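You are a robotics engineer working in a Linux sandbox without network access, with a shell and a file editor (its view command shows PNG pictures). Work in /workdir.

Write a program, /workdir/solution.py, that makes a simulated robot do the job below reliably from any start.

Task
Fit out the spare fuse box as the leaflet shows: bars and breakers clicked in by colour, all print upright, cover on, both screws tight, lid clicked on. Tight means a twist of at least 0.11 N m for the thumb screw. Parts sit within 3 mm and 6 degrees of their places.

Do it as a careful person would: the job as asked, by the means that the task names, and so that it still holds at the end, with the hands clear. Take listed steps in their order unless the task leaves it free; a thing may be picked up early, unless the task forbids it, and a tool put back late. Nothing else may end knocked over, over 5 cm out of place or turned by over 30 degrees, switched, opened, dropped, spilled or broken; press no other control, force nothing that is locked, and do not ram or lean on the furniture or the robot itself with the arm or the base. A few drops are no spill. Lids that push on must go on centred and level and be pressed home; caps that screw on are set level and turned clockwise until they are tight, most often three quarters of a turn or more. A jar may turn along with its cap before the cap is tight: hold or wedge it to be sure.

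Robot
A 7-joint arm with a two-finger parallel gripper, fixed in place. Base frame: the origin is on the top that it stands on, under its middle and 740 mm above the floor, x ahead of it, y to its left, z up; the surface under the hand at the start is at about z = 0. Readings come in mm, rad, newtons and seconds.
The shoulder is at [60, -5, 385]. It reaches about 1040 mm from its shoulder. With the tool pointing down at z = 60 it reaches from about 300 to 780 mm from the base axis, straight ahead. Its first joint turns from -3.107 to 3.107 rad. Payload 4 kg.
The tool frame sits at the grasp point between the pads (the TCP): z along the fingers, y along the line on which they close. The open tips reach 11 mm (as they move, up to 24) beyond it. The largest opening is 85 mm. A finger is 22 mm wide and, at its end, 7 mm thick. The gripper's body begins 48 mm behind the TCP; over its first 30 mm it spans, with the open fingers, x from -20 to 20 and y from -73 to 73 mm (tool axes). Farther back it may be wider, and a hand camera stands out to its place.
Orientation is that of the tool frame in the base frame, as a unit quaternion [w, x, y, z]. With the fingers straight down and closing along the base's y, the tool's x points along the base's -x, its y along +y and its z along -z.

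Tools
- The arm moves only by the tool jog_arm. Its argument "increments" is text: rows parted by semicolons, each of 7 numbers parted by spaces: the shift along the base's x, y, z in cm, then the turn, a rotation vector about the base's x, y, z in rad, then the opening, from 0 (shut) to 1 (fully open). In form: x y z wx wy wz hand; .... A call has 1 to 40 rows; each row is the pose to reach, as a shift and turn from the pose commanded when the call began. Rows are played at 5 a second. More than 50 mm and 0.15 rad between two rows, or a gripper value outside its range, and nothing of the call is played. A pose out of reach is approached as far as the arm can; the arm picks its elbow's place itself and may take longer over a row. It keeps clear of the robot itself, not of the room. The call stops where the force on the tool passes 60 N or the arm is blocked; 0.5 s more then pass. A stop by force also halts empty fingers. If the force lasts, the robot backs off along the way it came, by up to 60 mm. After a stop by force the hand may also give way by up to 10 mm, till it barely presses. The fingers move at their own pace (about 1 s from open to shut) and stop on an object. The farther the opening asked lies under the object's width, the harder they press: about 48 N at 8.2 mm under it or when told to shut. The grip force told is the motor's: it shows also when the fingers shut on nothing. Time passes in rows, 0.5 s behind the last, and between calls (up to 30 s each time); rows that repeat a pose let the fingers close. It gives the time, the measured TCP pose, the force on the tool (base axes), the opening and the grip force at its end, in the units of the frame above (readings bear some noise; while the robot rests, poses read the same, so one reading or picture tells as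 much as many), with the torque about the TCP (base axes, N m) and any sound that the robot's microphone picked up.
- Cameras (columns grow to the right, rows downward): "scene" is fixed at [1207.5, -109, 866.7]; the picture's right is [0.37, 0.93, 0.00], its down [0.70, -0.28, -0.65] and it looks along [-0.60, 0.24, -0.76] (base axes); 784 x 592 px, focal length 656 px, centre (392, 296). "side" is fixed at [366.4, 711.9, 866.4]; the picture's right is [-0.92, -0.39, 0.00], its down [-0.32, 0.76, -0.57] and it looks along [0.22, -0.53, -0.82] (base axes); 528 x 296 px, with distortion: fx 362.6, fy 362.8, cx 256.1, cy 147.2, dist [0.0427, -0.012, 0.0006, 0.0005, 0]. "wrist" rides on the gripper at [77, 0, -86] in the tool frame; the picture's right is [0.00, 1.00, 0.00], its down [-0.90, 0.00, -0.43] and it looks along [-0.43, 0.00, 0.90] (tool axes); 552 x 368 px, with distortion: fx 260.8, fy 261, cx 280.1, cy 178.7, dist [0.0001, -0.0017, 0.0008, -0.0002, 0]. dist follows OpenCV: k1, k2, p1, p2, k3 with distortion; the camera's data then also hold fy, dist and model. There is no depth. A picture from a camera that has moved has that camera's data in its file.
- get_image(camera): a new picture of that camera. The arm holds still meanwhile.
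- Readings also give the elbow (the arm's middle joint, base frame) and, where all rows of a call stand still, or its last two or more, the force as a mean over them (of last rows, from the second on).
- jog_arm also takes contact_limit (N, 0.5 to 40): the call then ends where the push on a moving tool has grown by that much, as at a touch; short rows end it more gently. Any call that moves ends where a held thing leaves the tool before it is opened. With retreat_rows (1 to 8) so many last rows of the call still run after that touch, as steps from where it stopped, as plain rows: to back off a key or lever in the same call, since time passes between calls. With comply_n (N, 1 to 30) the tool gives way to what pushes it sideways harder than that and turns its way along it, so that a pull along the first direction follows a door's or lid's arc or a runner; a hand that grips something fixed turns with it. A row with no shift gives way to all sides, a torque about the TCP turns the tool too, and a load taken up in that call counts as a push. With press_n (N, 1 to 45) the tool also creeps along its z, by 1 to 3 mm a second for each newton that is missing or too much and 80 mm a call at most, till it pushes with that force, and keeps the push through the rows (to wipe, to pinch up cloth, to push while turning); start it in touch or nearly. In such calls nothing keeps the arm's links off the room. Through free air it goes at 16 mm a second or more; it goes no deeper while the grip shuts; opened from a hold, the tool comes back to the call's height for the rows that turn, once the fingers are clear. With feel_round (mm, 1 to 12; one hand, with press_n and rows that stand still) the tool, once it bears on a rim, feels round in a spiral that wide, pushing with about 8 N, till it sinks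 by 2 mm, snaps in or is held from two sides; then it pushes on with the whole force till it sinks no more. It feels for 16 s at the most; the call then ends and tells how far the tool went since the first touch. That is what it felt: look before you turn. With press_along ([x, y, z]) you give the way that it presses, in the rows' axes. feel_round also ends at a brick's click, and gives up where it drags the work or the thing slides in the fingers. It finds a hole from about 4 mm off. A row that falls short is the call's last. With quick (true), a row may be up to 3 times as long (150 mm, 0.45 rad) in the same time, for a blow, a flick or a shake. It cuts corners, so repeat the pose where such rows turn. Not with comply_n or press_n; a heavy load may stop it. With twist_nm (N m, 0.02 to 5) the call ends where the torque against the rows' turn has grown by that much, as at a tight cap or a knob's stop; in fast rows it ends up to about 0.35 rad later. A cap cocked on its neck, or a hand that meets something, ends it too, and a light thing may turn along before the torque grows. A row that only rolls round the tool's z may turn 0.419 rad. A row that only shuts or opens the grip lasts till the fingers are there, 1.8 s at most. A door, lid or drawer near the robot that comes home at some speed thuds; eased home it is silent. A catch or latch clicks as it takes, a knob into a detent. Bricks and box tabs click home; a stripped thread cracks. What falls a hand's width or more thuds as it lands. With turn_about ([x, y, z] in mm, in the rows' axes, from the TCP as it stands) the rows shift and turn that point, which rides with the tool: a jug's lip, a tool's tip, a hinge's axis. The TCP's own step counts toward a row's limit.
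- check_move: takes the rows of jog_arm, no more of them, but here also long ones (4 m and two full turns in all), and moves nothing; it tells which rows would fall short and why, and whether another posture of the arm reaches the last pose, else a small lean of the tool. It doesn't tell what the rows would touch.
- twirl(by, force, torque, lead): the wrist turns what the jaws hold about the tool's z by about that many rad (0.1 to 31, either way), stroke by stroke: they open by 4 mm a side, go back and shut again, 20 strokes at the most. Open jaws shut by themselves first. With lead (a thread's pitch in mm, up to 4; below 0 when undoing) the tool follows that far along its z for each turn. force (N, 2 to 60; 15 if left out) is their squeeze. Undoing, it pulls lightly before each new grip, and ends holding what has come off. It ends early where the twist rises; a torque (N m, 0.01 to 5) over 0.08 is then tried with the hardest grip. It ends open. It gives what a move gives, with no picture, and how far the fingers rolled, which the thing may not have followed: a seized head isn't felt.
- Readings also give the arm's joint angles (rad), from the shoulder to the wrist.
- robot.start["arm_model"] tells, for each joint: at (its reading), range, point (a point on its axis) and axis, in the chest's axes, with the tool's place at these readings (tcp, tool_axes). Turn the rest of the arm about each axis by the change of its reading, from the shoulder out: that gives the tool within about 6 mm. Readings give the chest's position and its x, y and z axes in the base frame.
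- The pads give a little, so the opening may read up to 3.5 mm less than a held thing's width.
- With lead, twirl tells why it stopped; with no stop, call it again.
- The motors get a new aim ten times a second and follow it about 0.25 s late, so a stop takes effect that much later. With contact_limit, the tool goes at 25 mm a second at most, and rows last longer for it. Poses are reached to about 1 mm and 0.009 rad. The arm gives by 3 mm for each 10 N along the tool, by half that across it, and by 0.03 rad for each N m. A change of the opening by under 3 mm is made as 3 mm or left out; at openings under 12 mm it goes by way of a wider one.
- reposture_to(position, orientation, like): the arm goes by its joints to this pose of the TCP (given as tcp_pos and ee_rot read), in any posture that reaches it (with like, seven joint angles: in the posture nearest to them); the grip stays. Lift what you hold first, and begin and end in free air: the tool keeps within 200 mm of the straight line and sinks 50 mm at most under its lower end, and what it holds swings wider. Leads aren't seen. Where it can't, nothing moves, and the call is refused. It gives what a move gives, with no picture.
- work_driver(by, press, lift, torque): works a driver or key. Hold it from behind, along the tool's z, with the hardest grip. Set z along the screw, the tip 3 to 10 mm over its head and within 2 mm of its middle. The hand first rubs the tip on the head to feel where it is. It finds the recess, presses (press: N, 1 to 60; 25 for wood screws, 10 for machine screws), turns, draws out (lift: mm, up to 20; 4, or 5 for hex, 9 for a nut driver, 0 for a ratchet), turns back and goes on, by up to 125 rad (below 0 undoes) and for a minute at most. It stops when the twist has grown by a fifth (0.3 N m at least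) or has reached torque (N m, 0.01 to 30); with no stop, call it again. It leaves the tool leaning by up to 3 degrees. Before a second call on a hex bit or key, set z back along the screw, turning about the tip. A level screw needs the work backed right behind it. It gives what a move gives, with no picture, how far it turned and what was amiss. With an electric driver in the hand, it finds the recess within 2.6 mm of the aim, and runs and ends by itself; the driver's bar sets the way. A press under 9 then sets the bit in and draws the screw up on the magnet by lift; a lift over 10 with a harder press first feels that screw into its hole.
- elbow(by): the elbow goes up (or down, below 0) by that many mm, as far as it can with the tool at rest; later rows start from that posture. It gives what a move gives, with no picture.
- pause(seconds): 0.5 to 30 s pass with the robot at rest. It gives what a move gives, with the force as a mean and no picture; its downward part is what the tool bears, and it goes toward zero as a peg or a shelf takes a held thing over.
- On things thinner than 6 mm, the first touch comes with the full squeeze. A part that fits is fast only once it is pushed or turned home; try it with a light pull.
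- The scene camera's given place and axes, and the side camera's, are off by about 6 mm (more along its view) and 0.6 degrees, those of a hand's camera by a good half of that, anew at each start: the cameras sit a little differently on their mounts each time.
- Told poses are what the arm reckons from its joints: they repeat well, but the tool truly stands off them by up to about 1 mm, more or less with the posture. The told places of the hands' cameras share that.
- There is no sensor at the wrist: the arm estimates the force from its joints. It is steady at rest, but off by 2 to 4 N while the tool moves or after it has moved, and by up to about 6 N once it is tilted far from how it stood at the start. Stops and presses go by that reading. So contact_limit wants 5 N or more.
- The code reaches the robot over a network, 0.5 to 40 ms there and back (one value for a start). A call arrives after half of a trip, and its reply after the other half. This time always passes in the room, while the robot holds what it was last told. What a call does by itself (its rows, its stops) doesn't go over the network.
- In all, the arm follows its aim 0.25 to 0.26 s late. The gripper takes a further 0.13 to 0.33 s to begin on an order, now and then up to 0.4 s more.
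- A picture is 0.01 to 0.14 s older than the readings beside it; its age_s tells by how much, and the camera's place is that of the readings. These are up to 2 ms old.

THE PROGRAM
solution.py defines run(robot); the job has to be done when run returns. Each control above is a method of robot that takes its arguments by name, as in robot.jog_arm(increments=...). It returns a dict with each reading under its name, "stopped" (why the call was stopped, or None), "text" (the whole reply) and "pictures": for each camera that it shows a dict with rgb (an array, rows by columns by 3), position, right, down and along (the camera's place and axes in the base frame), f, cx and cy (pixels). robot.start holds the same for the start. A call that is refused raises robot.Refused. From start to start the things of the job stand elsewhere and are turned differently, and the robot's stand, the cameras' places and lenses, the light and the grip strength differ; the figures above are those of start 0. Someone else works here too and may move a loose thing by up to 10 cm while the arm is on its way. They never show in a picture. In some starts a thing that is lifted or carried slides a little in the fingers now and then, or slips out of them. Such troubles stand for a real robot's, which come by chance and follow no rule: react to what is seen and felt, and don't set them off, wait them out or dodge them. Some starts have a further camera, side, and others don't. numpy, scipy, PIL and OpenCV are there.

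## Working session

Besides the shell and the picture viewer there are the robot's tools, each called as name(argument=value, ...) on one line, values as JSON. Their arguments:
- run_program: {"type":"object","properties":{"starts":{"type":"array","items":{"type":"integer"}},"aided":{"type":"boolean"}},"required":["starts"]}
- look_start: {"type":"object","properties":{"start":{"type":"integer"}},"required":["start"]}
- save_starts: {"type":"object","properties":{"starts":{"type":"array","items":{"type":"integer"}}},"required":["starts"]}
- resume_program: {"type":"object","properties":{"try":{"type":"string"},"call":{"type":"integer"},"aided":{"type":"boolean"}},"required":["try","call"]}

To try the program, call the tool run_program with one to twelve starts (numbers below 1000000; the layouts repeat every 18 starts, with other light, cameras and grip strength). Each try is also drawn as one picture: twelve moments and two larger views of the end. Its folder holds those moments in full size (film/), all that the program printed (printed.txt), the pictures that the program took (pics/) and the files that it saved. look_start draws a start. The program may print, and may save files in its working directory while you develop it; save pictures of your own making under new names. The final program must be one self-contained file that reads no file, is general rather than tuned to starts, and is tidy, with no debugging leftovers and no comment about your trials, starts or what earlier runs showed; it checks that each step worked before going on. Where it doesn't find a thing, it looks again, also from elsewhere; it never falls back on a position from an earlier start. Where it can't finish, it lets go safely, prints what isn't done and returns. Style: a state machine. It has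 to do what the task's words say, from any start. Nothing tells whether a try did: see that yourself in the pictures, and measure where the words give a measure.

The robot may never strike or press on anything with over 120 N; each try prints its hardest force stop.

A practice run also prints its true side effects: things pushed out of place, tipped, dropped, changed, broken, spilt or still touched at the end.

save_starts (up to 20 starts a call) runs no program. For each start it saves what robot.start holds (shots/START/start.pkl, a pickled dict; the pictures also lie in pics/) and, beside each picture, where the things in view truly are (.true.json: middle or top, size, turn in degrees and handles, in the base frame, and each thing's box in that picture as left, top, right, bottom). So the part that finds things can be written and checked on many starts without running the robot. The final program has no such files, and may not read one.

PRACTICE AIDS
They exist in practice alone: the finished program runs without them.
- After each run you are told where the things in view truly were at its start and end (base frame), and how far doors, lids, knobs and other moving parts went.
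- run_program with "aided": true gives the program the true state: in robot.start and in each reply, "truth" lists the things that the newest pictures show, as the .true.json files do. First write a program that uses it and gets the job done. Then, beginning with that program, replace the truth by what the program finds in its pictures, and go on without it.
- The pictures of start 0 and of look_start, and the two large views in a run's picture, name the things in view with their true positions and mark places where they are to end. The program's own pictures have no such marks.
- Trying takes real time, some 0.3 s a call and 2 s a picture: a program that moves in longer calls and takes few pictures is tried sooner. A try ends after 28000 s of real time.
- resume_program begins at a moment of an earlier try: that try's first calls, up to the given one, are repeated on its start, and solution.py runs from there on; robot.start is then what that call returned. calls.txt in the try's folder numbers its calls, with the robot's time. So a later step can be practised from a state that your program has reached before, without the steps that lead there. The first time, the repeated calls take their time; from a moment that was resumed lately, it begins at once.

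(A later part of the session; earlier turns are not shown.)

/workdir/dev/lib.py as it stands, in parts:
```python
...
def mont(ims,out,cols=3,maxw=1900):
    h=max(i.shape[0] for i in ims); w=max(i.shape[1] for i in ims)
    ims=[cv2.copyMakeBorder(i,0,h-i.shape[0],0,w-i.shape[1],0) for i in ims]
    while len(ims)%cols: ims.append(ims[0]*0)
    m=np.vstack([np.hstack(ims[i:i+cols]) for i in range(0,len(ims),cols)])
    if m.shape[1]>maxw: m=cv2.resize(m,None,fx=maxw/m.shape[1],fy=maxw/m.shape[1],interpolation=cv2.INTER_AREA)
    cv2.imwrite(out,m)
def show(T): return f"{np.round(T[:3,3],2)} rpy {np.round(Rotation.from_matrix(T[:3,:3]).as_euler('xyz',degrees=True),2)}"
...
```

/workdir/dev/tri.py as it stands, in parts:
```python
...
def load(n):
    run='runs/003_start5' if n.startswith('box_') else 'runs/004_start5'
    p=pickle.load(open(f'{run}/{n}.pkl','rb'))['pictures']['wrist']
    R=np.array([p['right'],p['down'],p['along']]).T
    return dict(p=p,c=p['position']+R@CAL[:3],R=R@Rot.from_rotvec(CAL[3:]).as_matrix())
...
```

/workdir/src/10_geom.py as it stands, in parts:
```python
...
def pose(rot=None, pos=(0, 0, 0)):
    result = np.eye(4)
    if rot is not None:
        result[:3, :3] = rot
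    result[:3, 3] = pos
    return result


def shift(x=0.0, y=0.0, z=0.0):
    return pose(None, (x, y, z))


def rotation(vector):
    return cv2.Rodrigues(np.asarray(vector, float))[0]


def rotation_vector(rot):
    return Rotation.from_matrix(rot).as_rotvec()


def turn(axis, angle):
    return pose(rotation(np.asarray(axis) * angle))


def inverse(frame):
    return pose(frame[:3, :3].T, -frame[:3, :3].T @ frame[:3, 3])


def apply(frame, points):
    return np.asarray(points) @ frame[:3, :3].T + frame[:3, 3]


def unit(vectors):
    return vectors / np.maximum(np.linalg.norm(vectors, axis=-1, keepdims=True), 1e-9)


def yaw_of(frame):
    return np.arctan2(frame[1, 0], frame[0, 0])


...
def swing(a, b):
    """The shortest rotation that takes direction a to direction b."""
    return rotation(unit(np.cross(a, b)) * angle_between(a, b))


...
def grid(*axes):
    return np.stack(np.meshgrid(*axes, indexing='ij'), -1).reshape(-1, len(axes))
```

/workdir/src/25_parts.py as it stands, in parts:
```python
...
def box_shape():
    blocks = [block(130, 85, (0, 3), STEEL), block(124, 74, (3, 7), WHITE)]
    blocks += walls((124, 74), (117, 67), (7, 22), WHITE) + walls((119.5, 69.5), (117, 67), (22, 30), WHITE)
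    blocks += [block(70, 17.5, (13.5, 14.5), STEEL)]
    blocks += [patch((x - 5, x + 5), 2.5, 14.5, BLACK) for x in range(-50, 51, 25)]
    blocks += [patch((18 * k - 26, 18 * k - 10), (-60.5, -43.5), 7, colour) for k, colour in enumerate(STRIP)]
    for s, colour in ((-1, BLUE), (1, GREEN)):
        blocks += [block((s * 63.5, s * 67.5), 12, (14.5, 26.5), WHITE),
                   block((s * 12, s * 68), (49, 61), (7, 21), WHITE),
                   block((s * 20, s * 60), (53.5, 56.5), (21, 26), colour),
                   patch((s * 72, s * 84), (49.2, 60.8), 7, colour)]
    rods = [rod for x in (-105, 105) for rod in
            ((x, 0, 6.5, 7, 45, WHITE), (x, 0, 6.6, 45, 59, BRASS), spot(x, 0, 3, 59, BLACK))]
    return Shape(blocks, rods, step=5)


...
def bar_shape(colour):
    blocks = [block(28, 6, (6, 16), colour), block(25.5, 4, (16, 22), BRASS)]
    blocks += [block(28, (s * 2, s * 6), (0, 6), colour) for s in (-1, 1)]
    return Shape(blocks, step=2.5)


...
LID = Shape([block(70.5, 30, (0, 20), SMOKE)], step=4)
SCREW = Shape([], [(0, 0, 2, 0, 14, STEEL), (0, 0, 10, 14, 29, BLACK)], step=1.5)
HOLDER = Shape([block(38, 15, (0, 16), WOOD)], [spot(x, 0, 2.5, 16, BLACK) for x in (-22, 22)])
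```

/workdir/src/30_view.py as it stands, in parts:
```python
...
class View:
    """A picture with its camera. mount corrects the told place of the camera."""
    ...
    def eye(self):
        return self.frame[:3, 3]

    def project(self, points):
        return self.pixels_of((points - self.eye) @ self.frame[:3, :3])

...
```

View /workdir/v/b.png

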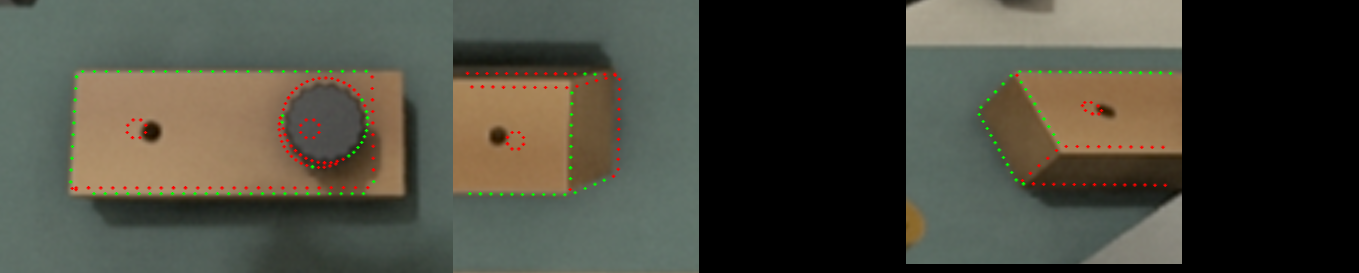

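```bash
cd /workdir
sed -i 's/block(38, 15, (0, 16), WOOD)/block(42, 16, (0, 16), WOOD)/; s/(0, 0, 10, 14, 29, BLACK)/(0, 0, 9.6, 14, 29, BLACK)/; s/0, 6.6, 45, 59/0, 6.5, 45, 59/; s/(16, 22), BRASS/(16, 22.3), BRASS/' src/25_parts.py
cat > src/40_hand.py <<'E'


# ----------------------------------------------------------------------------
# The hand's bulk, and clearances between sets of boxes
# ----------------------------------------------------------------------------

FULL_OPEN = 85.0
PAD_HALF = 11.0
PAD_LENGTH = 37.5
Boxes = namedtuple('Boxes', 'centre axes half')


def boxes_of(hulls, frame=np.eye(4)):
    hulls = np.asarray(hulls, float).reshape(-1, 2, 3)
    return Boxes(apply(frame, hulls.mean(1)), np.tile(frame[:3, :3], (len(hulls), 1, 1)),
                 np.abs(hulls[:, 1] - hulls[:, 0]) / 2)


def joined(sets):
    return Boxes(*(np.concatenate(field) for field in zip(*sets)))


def moved(boxes, frame):
    return Boxes(apply(frame, boxes.centre), frame[:3, :3] @ boxes.axes, boxes.half)


def clearance(boxes, frames, obstacles, limit=30.0):
    """For each pose of a set of boxes, the least gap to the obstacles (below 0: overlap), up to a limit."""
    frames = np.asarray(frames).reshape(-1, 4, 4)
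    result = np.full(len(frames), limit)
    size = np.linalg.norm(boxes.half, axis=1)
    for first in range(0, len(frames), 200):
        rot, pos = frames[first:first + 200, :3, :3], frames[first:first + 200, :3, 3]
        centre = (rot @ boxes.centre.T).transpose(0, 2, 1) + pos[:, None]
        offset = ((centre.reshape(-1, 3) @ obstacles.axes.transpose(1, 0, 2).reshape(3, -1)).reshape(*centre.shape[:2], -1, 3)
                  - np.einsum('ki,kij->kj', obstacles.centre, obstacles.axes))
        rough = (np.maximum(np.abs(offset) - obstacles.half, 0) ** 2).sum(-1)
        n, i, k = np.nonzero(rough < ((size + limit) ** 2)[:, None])
        t, a, b = offset[n, i, k], obstacles.half[k], boxes.half[i]
        mix = obstacles.axes[k].transpose(0, 2, 1) @ rot[n] @ boxes.axes[i]
        wide = np.abs(mix)
        apart = np.maximum((np.abs(t) - a - (wide * b[:, None]).sum(2)).max(1),
                           (np.abs((mix * t[..., None]).sum(1)) - b - (wide * a[..., None]).sum(1)).max(1))
        close = apart < limit
        n, t, a, b, mix, wide, apart = (v[close] for v in (n, t, a, b, mix, wide, apart))
        for p, q in itertools.product(range(3), repeat=2):
            length = np.sqrt(np.maximum(1 - mix[:, p, q] ** 2, 0))
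            between = (np.abs(t[:, p - 1] * mix[:, p - 2, q] - t[:, p - 2] * mix[:, p - 1, q])
                       - a[:, p - 2] * wide[:, p - 1, q] - a[:, p - 1] * wide[:, p - 2, q]
                       - b[:, q - 2] * wide[:, p, q - 1] - b[:, q - 1] * wide[:, p, q - 2])
            apart = np.where(length > 0.05, np.maximum(apart, between / np.maximum(length, 0.05)), apart)
        np.minimum.at(result, first + n, apart)
    return result


def tip_reach(opening):
    """How far the fingertips reach beyond the TCP; they swing forward as they close."""
    return np.sqrt(57.5 ** 2 - (opening / 2 - 5.7) ** 2) - 33.0


def pad_boxes(opening):
    tip = tip_reach(opening)
    return boxes_of([[(-PAD_HALF, s * opening / 2, tip - PAD_LENGTH), (PAD_HALF, s * (opening / 2 + 7.5), tip)]
                     for s in (-1, 1)])


def link_boxes(opening):
    """The linkage between the palm and the pads."""
    tip, side = tip_reach(opening), opening / 2
    inner, outer = np.array([side + 7.5, tip - 44.5]), np.array([side + 25.5, tip - 51.0])
    crank = np.array([30.6, -83.5])
    distance = np.linalg.norm(outer - crank)
    angle = (np.arctan2(*(outer - crank)[::-1])
             - np.arccos((distance ** 2 + 31.7 ** 2 - 47.6 ** 2) / (2 * distance * 31.7)))
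    knuckle = crank + 31.7 * np.array([np.cos(angle), np.sin(angle)])
    links = [((13.2, -77.5), inner, 19.5, 6.0), (outer, (side + 7.5, tip - 35.0), 13.5, 6.0),
             (knuckle, outer, 13.5, 6.5), (crank, knuckle, 13.5, 8.0)]
    sets = []
    for s, (a, b, half_width, half_depth) in itertools.product((-1, 1), links):
        a, b = np.array([0, s * a[0], a[1]]), np.array([0, s * b[0], b[1]])
        way = unit(b - a)
        sets.append(Boxes([(a + b) / 2], [np.array([X, np.cross(way, X), way]).T],
                          [[half_width, half_depth, np.linalg.norm(b - a) / 2 + 0.7 * half_depth]]))
    return joined(sets)


PALM = boxes_of([[(-22, -40, -90), (22, 40, -63)]])
BODY = boxes_of([[(-32, -38, -110), (32, 38, -82)],
                 [(-46, -34, -330), (46, 34, -105)], [(-34, -46, -330), (34, 46, -105)],
                 [(60, -24, -118), (102, 24, -74)],
                 [(30, -47, -150), (82, 47, -112)],
                 [(-66, -20, -135), (-40, 20, -85)]])


def body_boxes(opening):
    """All of the hand but its pads."""
    return joined([link_boxes(opening), PALM, BODY])


def hand_boxes(opening):
    return joined([pad_boxes(opening), body_boxes(opening)])


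def mask_hand(view, tool, opening):
    """Marks the pixels of a wrist view that the fingers cover."""
    boxes = moved(joined([pad_boxes(opening), link_boxes(opening), PALM]), tool)
    covered = np.zeros(view.clear.shape, np.uint8)
    for centre, axes, half in zip(*boxes):
        pixels = view.project(centre + (grid([-1, 1], [-1, 1], [-1, 1]) * half) @ axes.T)
        cv2.fillConvexPoly(covered, cv2.convexHull(np.round(pixels).astype(np.int32)), 1)
    view.clear *= 1 - cv2.dilate(covered, np.ones((5, 5), np.uint8))
E
cat > src/50_arm.py <<'E'


# ----------------------------------------------------------------------------
# The arm
# ----------------------------------------------------------------------------

DOWN = np.diag([-1.0, 1.0, -1.0])


def tool_rotation(heading, lean=0.0):
    """Fingers down, the camera looking towards heading; a lean swings the fingertips that way."""
    return rotation(Z * heading) @ rotation(-Y * lean) @ DOWN


class Kinematics:
    def __init__(self, start):
        model, chest = start['arm_model'], np.array(start['chest position'])
        self.at, self.limits = np.array(model['at']), np.array(model['range'])
        self.points, self.axes = np.array(model['point']) + chest, unit(np.array(model['axis']))
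        self.tool = pose(np.array(model['tool_axes']).T, np.array(model['tcp']) + chest)
        _, points, _ = self.forward(np.zeros(7))
        self.shoulder = np.r_[points[0, :2], points[1, 2]]
        self.upper, self.lower = points[3, 2] - points[1, 2], points[5, 2] - points[3, 2]
        self.hand = np.dot(self.tool[:3, 3] - self.points[5], self.tool[:3, 2])

    def forward(self, joints):
        """The tool's pose, and a point on each joint's axis with that axis."""
        rot, pos, points, axes = np.eye(3), np.zeros(3), [], []
        for point, axis, angle in zip(self.points, self.axes, joints - self.at):
            points.append(rot @ point + pos)
            axes.append(rot @ axis)
            rot = rot @ rotation(axis * angle)
            pos = points[-1] - rot @ point
        return pose(rot, pos) @ self.tool, np.array(points), np.array(axes)

    def postures(self, frames):
        """Rough joint angles with the elbow straight up, and how far each pose is within reach (mm)."""
        frames = np.asarray(frames).reshape(-1, 4, 4)
        way = frames[:, :3, 2]
        wrist = frames[:, :3, 3] - self.hand * way - self.shoulder
        distance = np.linalg.norm(wrist, axis=1)
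        azimuth = np.arctan2(wrist[:, 1], wrist[:, 0])
        bend = np.arccos(np.clip((distance ** 2 - self.upper ** 2 - self.lower ** 2) / (2 * self.upper * self.lower), -1, 1))
        pitch = np.arccos(wrist[:, 2] / distance) - np.arctan2(self.lower * np.sin(bend), self.upper + self.lower * np.cos(bend))
        forearm = Rotation.from_euler('ZY', np.c_[azimuth, pitch + bend]).as_matrix()
        local = forearm.transpose(0, 2, 1) @ frames[:, :3, :3]
        joints = np.c_[azimuth, pitch, 0 * pitch, bend, -np.arctan2(local[:, 1, 2], local[:, 0, 2]),
                       np.arccos(np.clip(local[:, 2, 2], -1, 1)), -np.arctan2(local[:, 2, 1], -local[:, 2, 0])]
        return joints, self.upper + self.lower - distance

    def ease(self, frames):
        """Above 0 where the arm takes a pose without straining a joint; 1 for a comfortable one."""
        joints, spare = self.postures(frames)
        return np.min([(spare - 4) / 40, (2.45 - joints[:, 3]) / 0.3, (2.4 - np.abs(joints[:, 4])) / 0.6,
                       (joints[:, 5] - 0.25) / 0.3, (1.98 - joints[:, 5]) / 0.2, (2.85 - np.abs(joints[:, 6])) / 0.4,
                       np.ones(len(joints))], 0)

    def follow(self, joints, frames):
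        """The joint angles that least motion gives along a path, ignoring the limits."""
        result = []
        for target in frames:
            for _ in range(3):
                tool, points, axes = self.forward(joints)
                error = np.r_[(target[:3, 3] - tool[:3, 3]) / 300, rotation_vector(target[:3, :3] @ tool[:3, :3].T)]
                jacobian = np.r_[np.cross(axes, tool[:3, 3] - points).T / 300, axes.T]
                joints = joints + jacobian.T @ np.linalg.solve(jacobian @ jacobian.T + 1e-3 * np.eye(6), error)
            result.append(joints)
        return np.array(result)


def line(start, end, step=45.0, angle_step=0.13, extra_roll=0.0):
    """Poses after start up to end: the tool's z swings the short way while it rolls about that z."""
    tilt = rotation_vector(swing(start[:3, 2], end[:3, 2]))
    roll = yaw_of((rotation(tilt) @ start[:3, :3]).T @ end[:3, :3]) + extra_roll
    count = max(1, int(np.ceil(max(gap(start, end)[0] / step, np.hypot(np.linalg.norm(tilt), roll) / angle_step))))
    return [pose(rotation(tilt * t) @ start[:3, :3] @ rotation(Z * roll * t), start[:3, 3] + t * (end[:3, 3] - start[:3, 3]))
            for t in np.arange(1, count + 1) / count]


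class Arm:
    """Sends poses as rows and keeps the newest readings."""

    def __init__(self, robot):
        self.robot = robot
        self.reading = robot.start
        self.kinematics = Kinematics(robot.start)
        self.asked = min(FULL_OPEN, robot.start['gripper_width'])
        self.sounds = ''

    @property
    def tool(self):
        w, x, y, z = self.reading['ee_rot']
        return pose(Rotation.from_quat([x, y, z, w]).as_matrix(), self.reading['tcp_pos'])

    @property
    def joints(self):
        return np.array(self.reading['joint angles'])

    @property
    def opening(self):
        return min(FULL_OPEN, self.reading['gripper_width'])

    def call(self, name, **arguments):
        self.reading = getattr(self.robot, name)(**arguments)
        return self.reading

    def rows(self, frames, start):
        values = [np.r_[(frame[:3, 3] - start[:3, 3]) / 10, rotation_vector(frame[:3, :3] @ start[:3, :3].T),
                        np.clip(self.asked / FULL_OPEN, 0, 1)] for frame in frames]
        return '; '.join(' '.join(f'{v:.4f}' for v in row) for row in values)

    def play(self, frames, **options):
        """Runs through poses in as few calls as may be. False if a call was stopped."""
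        frames, start = list(frames), self.tool
        while frames:
            count = 1
            while count < min(40, len(frames)) and gap(start, frames[count])[1] < 2.9:
                count += 1
            if self.call('jog_arm', increments=self.rows(frames[:count], start), **options)['stopped']:
                return False
            start, frames = frames[count - 1], frames[count:]
            if frames and (gap(start, self.tool)[0] > 10 or gap(start, self.tool)[1] > 0.1):
                return False
        return True

    def move(self, target, step=45.0, rest=1, **options):
        return self.play(line(self.tool, target, step) + [target] * rest, **options)

    def set_fingers(self, opening):
        self.asked = opening
        self.play([self.tool])
E
cat > dev/build.sh <<'E'
#!/bin/sh
cd /workdir; cat src/*.py "$@" > solution.py; python3 -m py_compile solution.py
E
chmod +x dev/build.sh
cat > dev/k1.py <<'E'
exec(open('/workdir/dev/lib.py').read())
K=Kinematics(pickle.load(open('shots/5/start.pkl','rb'))); print(K.shoulder,K.upper,K.lower,K.hand)
for q in ([0.171,0.679,0,1.127,0,1.34,0.625],[0.4,0.9,0,1.3,0.8,1.1,-1.5],[-0.4,0.9,0,1.3,-0.8,1.1,2.5]):
    T=K.forward(np.array(q))[0]; print(q,*K.postures(T),K.ease(T))
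E
python3 dev/k1.py
```

```text
[ 59.9   0.1 384.8] 420.8463446008571 314.32793900047125 309.50047
[0.171, 0.679, 0, 1.127, 0, 1.34, 0.625] [[ 0.17  0.68  0.    1.13 -0.    1.34 -2.52]] [111.11] [0.83]
[0.4, 0.9, 0, 1.3, 0.8, 1.1, -1.5] [[0.4  0.9  0.   1.3  0.8  1.1  1.64]] [146.51] [1.]
[-0.4, 0.9, 0, 1.3, -0.8, 1.1, 2.5] [[-0.4   0.9   0.    1.3  -0.8   1.1  -0.64]] [146.3] [1.]
```

```bash
cd /workdir; sed -i 's/-np.arctan2(local\[:, 2, 1\], -local\[:, 2, 0\])\]/np.arctan2(local[:, 2, 1], local[:, 2, 0])]/' src/50_arm.py; python3 dev/k1.py
cat > dev/e3.py <<'E'
import pickle,time
np.set_printoptions(precision=2,suppress=True,linewidth=200)
CAM=pose(np.array([[0,1,0],[-0.903,0,-0.43],[-0.43,0,0.903]]).T,[77,0,-86])
def T0(robot,name): return [t for t in robot.start['truth'] if t['name']==name]
def go(a,T,**k):
    K=a.kinematics; best=None
    for ex in (0,2*np.pi,-2*np.pi):
        L=line(a.tool,T,extra_roll=ex); Q=K.follow(a.joints,L)
        c=np.abs(Q[-1,6])
        if best is None or c<best[0]: best=c,L,Q
    t=time.time(); q0=a.joints; ok=a.play(best[1]+[T],**k)
    print('go',T[:3,3],ok,'err',np.array(gap(T,a.tool))*[1,100],'q0',q0,'pred',best[2][-1],'got',a.joints,'ana',K.postures(T)[0][0],a.reading['clock'],round(time.time()-t,1))
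def snap(a,name,cam='wrist'):
    p=a.robot.get_image(camera=cam)['pictures'][cam]
    pickle.dump(dict(pictures={cam:p},tool=a.tool,opening=a.opening,truth=a.reading.get('truth')),open(name+'.pkl','wb'))
def look(a,name,target,dist,az,el):
    R=tool_rotation(az*DEG,(90-el-25.5)*DEG); d=R@CAM[:3,2]
    go(a,pose(R,np.array(target)-dist*d-R@CAM[:3,3])); snap(a,name)
def run(robot):
    a=Arm(robot); B=np.array(T0(robot,'ten amp breaker')[0]['centre'])+[153.5,-129,-38]
    pickle.dump(robot.start,open('start.pk','wb'))
    u=np.array([-.7071,.7071,0]); v=np.array([-.7071,-.7071,0])
    T=a.tool; T[2,3]=390; go(a,T)
    go(a,pose(tool_rotation(-135*DEG),np.r_[B[:2]-40*v[:2],360]))
    q=a.joints; t=a.reading['clock']; r=a.call('elbow',by=150); print('elbow',q,a.joints,r['clock']-t,r['text'][-150:] if 0 else '')
    for i,d in enumerate((270,90,-90,-250)): look(a,f's{i}',B+u*d+v*20,370,-135,88)
    look(a,'leaf',B+v*230+[0,0,130],330,-135,40)
    X0=np.array(T0(robot,'spare fuse box')[0]['centre'])*[1,1,0]+[0,0,20]
    look(a,'c0',X0,260,-135,70); look(a,'c1',X0,260,-45,65); look(a,'c2',X0,260,135,75)
    if B[0]>635 and B[1]<47:
        go(a,pose(tool_rotation(-135*DEG),X0+[0,0,200]))
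        for w in (85,60,45,20,0):
            a.set_fingers(w); print(w,a.reading['clock'],a.opening); snap(a,f'g{w}'); snap(a,f'gs{w}','scene')
        a.set_fingers(85)
        for h in (-90,0,90,180):
            go(a,pose(tool_rotation(h*DEG+(0.7 if h==0 else 0)),X0+[0,100,170])); snap(a,f'h{h}','scene');snap(a,f'hs{h}','side')
        T=a.tool@shift(10,10,0)
        for k in range(5):
            a.move(T,rest=k%2); print(a.tool[:3,3]-T[:3,3],rotation_vector(a.tool[:3,:3]@T[:3,:3].T)*1000)
        a.call('pause',seconds=1); print(a.tool[:3,3]-T[:3,3],a.reading['text'])
E
dev/build.sh dev/e3.py
```

```text
[ 59.9   0.1 384.8] 420.8463446008571 314.32793900047125 309.50047
[0.171, 0.679, 0, 1.127, 0, 1.34, 0.625] [[ 0.17  0.68  0.    1.13 -0.    1.34  0.62]] [111.11] [1.]
[0.4, 0.9, 0, 1.3, 0.8, 1.1, -1.5] [[ 0.4  0.9  0.   1.3  0.8  1.1 -1.5]] [146.51] [1.]
[-0.4, 0.9, 0, 1.3, -0.8, 1.1, 2.5] [[-0.4  0.9  0.   1.3 -0.8  1.1  2.5]] [146.3] [0.88]
```

run_program(starts=[5], aided=true)

```text
start 5: the program ran to its end; ended at 64 s after 57 calls; force stops 0; side effects: none; picture: runs/005_start5/film.png
truly, at the start (base frame, mm): spare fuse box middle [615.0, 21.0, 39.0], turned 135.0 degrees; fuse box cover middle [884.0, -120.0, 36.0], turned 135.0 degrees; blue neutral bar middle [754.0, 125.0, 16.0], turned -1.0 degrees; green earth bar middle [671.0, 148.0, 16.0], turned -19.0 degrees; wide main switch module middle [562.0, 258.0, 48.0], turned 135.0 degrees; six amp breaker middle [391.0, 271.0, 48.0], turned 135.0 degrees; ten amp breaker middle [486.0, 175.0, 48.0], turned 135.0 degrees; twenty amp breaker middle [506.0, 315.0, 48.0], turned 135.0 degrees; twenty-five amp breaker middle [439.0, 223.0, 48.0], turned 135.0 degrees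; thirty-two amp breaker middle [458.0, 362.0, 48.0], turned 135.0 degrees; thumb screw middle [331.0, 75.0, 10.0], turned 31.0 degrees; thumb screw middle [379.0, 156.0, 27.0], turned 135.0 degrees; smoked lid middle [771.0, -205.0, 20.0], turned 135.0 degrees; fuse box leaflet middle [470.0, -171.0, 133.0], turned 136.0 degrees; fuse box board middle [640.0, 46.0, 13.0], turned 135.0 degrees
truly, at the end (base frame, mm): spare fuse box middle [615.0, 21.0, 39.0], turned 135.0 degrees; fuse box cover middle [884.0, -120.0, 36.0], turned 135.0 degrees; blue neutral bar middle [754.0, 125.0, 16.0], turned -1.0 degrees; green earth bar middle [671.0, 148.0, 16.0], turned -19.0 degrees; wide main switch module middle [562.0, 258.0, 48.0], turned 135.0 degrees; six amp breaker middle [391.0, 271.0, 48.0], turned 135.0 degrees; ten amp breaker middle [486.0, 175.0, 48.0], turned 135.0 degrees; twenty amp breaker middle [506.0, 315.0, 48.0], turned 135.0 degrees; twenty-five amp breaker middle [439.0, 223.0, 48.0], turned 135.0 degrees; thirty-two amp breaker middle [458.0, 362.0, 48.0], turned 135.0 degrees; thumb screw middle [331.0, 75.0, 10.0], turned 31.0 degrees; thumb screw middle [379.0, 156.0, 27.0], turned 135.0 degrees; smoked lid middle [771.0, -205.0, 20.0], turned 135.0 degrees; fuse box board middle [640.0, 46.0, 13.0], turned 135.0 degrees; fuse box leaflet middle [470.0, -171.0, 133.0], turned 136.0 degrees
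] pred [-0.11  0.82 -0.23  1.43  0.14  0.83  0.65] got [-0.11  0.82 -0.23  1.44  0.14  0.83  0.65] ana [ 0.03  0.81  0.    1.44 -0.09  0.83  0.82] 21.4 1.1
go [591.31  44.69 169.08] True err [1.06 0.39] q0 [-0.11  0.82 -0.23  1.44  0.14  0.83  0.65] pred [-0.25  0.88 -0.59  1.48  0.54  0.96  1.86] got [-0.25  0.88 -0.59  1.48  0.54  0.96  1.86] ana [ 0.08  0.78  0.    1.5  -0.01  0.87  2.28] 24.8 1.9
go [620.02  15.98 172.63] True err [0.61 0.54] q0 [-0.25  0.88 -0.59  1.48  0.54  0.96  1.86] pred [ 0.3   0.78  0.33  1.56 -0.14  0.72 -0.76] got [ 0.31  0.78  0.34  1.56 -0.14  0.72 -0.76] ana [ 0.11  0.76  0.    1.55  0.22  0.73 -1.05] 31.1 3.9
go [615.  21. 220.] True err [0.61 0.56] q0 [ 0.31  0.78  0.34  1.56 -0.14  0.72 -0.76] pred [-0.06  0.76 -0.18  1.36  0.14  1.03  0.64] got [-0.06  0.76 -0.18  1.36  0.14  1.04  0.64] ana [ 0.04  0.75  0.    1.37 -0.    1.02  0.75] 34.5 2.1
85 35.3 85.0
60 36.6 60.5
45 37.9 45.4
20 39.2 20.5
0 40.6 0.0
go [615. 121. 190.] True err [0.85 0.85] q0 [-0.06  0.76 -0.17  1.36  0.14  1.04  0.64] pred [ 0.02  0.85 -0.36  1.33  0.32  1.01  1.13] got [ 0.03  0.85 -0.36  1.34  0.32  1.01  1.13] ana [0.21 0.82 0.   1.34 0.   0.98 1.36] 44.8 1.5
go [615. 121. 190.] True err [0.58 0.63] q0 [ 0.03  0.85 -0.36  1.34  0.32  1.01  1.13] pred [ 0.55  0.88  0.65  1.36 -0.56  1.09 -2.26] got [ 0.56  0.88  0.65  1.36 -0.55  1.08 -2.27] ana [ 0.21  0.82  0.    1.34  0.    0.98 -2.66] 52.4 4.9
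go [615. 121. 190.] True err [0.73 0.42] q0 [ 0.56  0.88  0.65  1.36 -0.55  1.08 -2.27] pred [ 0.45  0.84  0.44  1.35 -0.38  1.03 -1.51] got [ 0.45  0.84  0.44  1.36 -0.37  1.03 -1.52] ana [ 0.21  0.82  0.    1.34  0.    0.98 -1.79] 54.6 1.4
go [615. 121. 190.] True err [0.77 0.28] q0 [ 0.45  0.84  0.44  1.36 -0.37  1.03 -1.52] pred [ 0.23  0.81  0.04  1.34 -0.03  0.98 -0.19] got [ 0.23  0.81  0.03  1.35 -0.03  0.98 -0.19] ana [ 0.21  0.82  0.    1.34  0.    0.98 -0.21] 58.1 2.1
[0.38 0.08 0.48] [ 2.  2. -2.]
[ 0.18  0.08 -0.92] [-8.    1.99 -0.01]
[-0.12 -0.12  0.18] [ 0.  2. -2.]
[-0.12 -0.02  0.28] [ 0. -0. -2.]
[-0.12 -0.22  0.18] [-0.01  0.    6.  ]
[-0.12 -0.12  0.18] clock: 63.7
tcp_pos: [624.6, 110.8, 189.5]
ee_rot: [0.0, 1.0, 0.004, 0.0]
force: [0.3, 0.6, 0.2]
mean force: [0.12, 0.73, 0.2]
torque: [-0.15, 0.17, -0.32]
gripper_width: 85.3
grasp_force: 0.1
joint angles: [0.208, 0.829, 0.03, 1.312, -0.026, 1.0, -0.164]
elbow: [364.9, 59.3, 668.9]
chest position: [-0.1, 0.1, 384.8]
chest axes: [[1.0, 0.0, 0.0], [0.0, 1.0, 0.0], [0.0, 0.0, 1.0]]
```

```bash
cd /workdir; grep elbow runs/005_start5/printed.txt | head -1; head -2 runs/005_start5/printed.txt; cat >> dev/lib.py <<'E'
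def wire(im,view,boxes,k,col=(0,255,0)):
    S=grid([-1,1],[-1,1],[-1,1])
    for c,a,h in zip(*boxes):
        p=(view.project(c+(S*h)@a.T)+.5)*k-.5
        for i in range(8):
            for j in range(i):
                if (S[i]!=S[j]).sum()==1: cv2.line(im,tuple(int(x) for x in p[i]),tuple(int(x) for x in p[j]),col,1,cv2.LINE_AA)
    return im
def big(view,k,gam=0.6): return cv2.resize((255*(view.picture['rgb'][:,:,::-1]/255.)**gam).astype(np.uint8),None,fx=k,fy=k,interpolation=cv2.INTER_CUBIC)
def ld(run,n):
    d=pickle.load(open(f'/workdir/runs/{run}/{n}.pkl','rb')); d['p']=list(d['pictures'].values())[0]; return d
E
cat > dev/h1.py <<'E'
exec(open('/workdir/dev/lib.py').read())
CAL=pose(rotation(np.array([0.03,1.64,-0.63])/200),[1.32,3.58,2.62])
ims=[]
for w in (85,45,20):
    d=ld('005_start5',f'g{w}'); v=View(d['p'],1,CAL); o=d['opening']
    ims.append(wire(big(v,1.15),v,moved(joined([pad_boxes(o),link_boxes(o),PALM]),d['tool']),1.15)[200:])
mont(ims,'v/a.png',3)
d=ld('005_start5','h0'); v=View(d['p'],1); f=fit(BOX,shift(615.6,22.5,10.5)@turn(Z,135*DEG),[v],reaches=(12,8,4,2),slack=(20,20,20,.02,.02,.02)); print(show(f.pose),f.score)
C=shift(615.6,22.5,10.5)@turn(Z,135*DEG)@inverse(f.pose)
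ims=[]
for n in ('h-90','h0','h90','h180'):
    d=ld('005_start5',n); v=View(d['p'],1); v.frame=C@v.frame; k=2.4
    im=wire(big(v,k),v,moved(hand_boxes(85),d['tool']),k); c=(v.project(apply(d['tool'],[0,0,-70]))*k).astype(int)
    ims.append(im[max(0,c[1]-280):c[1]+230,c[0]-235:c[0]+235])
mont(ims,'v/b.png',4)
cv2.imwrite('v/a.png',np.vstack([cv2.resize(cv2.imread('v/a.png'),(1880,220)),cv2.imread('v/b.png')]))
E
python3 dev/h1.py
```

```text
elbow [ 0.06  0.8  -0.17  0.81  0.12  1.54  0.6 ] [ 0.06  0.8  -0.17  0.81  0.12  1.54  0.6 ] 0.9000000000000004 
go [ 518.7 -160.5  390. ] True err [1.1 0.2] q0 [ 0.1   0.59  0.71  1.56 -0.41  1.14 -2.44] pred [ 0.11  0.5   0.75  1.36 -0.34  1.41 -2.51] got [ 0.12  0.5   0.76  1.36 -0.34  1.41 -2.51] ana [-0.34  0.44  0.    1.34 -0.    1.36 -2.8 ] 1.4 0.9
go [667.78  74.28 360.  ] True err [0.94 0.49] q0 [ 0.12  0.5   0.76  1.36 -0.34  1.41 -2.51] pred [ 0.06  0.8  -0.17  0.82  0.12  1.54  0.61] got [ 0.06  0.8  -0.17  0.81  0.12  1.54  0.6 ] ana [ 0.12  0.79  0.    0.82 -0.    1.53  0.66] 8.9 5.2
[615.57  26.62   0.16] rpy [  0.12  -0.23 135.37] 0.6099159723936902
```

View /workdir/v/a.png

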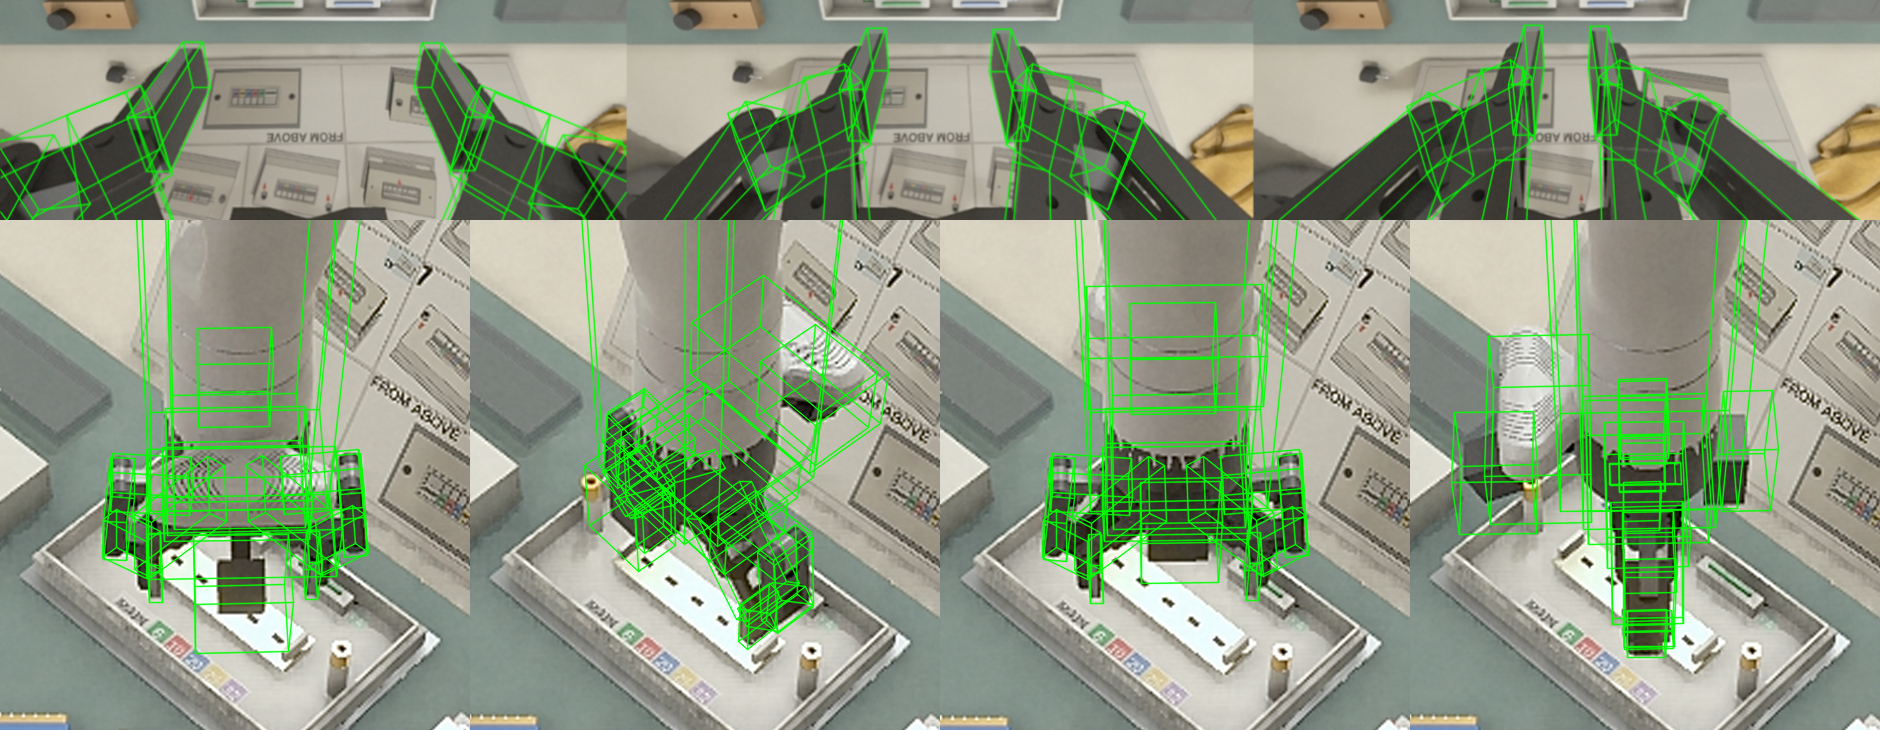

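```bash
cd /workdir; python3 - <<'E'
s=open('src/40_hand.py').read()
s=s.replace("[(60, -24, -118), (102, 24, -74)]","[(62, -14, -116), (100, 14, -80)]").replace("[(-66, -20, -135), (-40, 20, -85)]","[(-58, -17, -135), (-40, 17, -90)]")
s=s.replace("(knuckle, outer, 13.5, 6.5), (crank, knuckle, 13.5, 8.0)]","(knuckle, outer, 13.5, 6.5), (crank, knuckle, 13.5, 8.0),\n             ((side + 11.0, tip - 38.0), (side + 6.0, tip - 13.0), 10.0, 4.0)]")
s=s.replace("- 33.0\n","- 33.3\n")
open('src/40_hand.py','w').write(s)
s=open('dev/e3.py').read()
s=s[:s.index("    if B[0]>635")]
s=s.replace("    print('go'","    if not ok or gap(T,a.tool)[0]>3: print('go'").replace("    q=a.joints; t=a.reading['clock']; r=a.call('elbow'","    #")
s+='''    go(a,pose(tool_rotation(-135*DEG),X0+[0,0,230]))
    things=sorted([t for t in robot.start['truth'] if any(k in t['name'] for k in ('bar','main','screw','lid'))],key=lambda t:t['centre'][0]-t['centre'][1])
    for i,t in enumerate(things):
        look(a,f"n{i}a",t['centre'],240,-135,68); look(a,f"n{i}b",np.array(t['centre'])+u*50,240,-135,72)
'''
open('dev/e3.py','w').write(s)
E
dev/build.sh dev/e3.py
```

```text
(no output)
```

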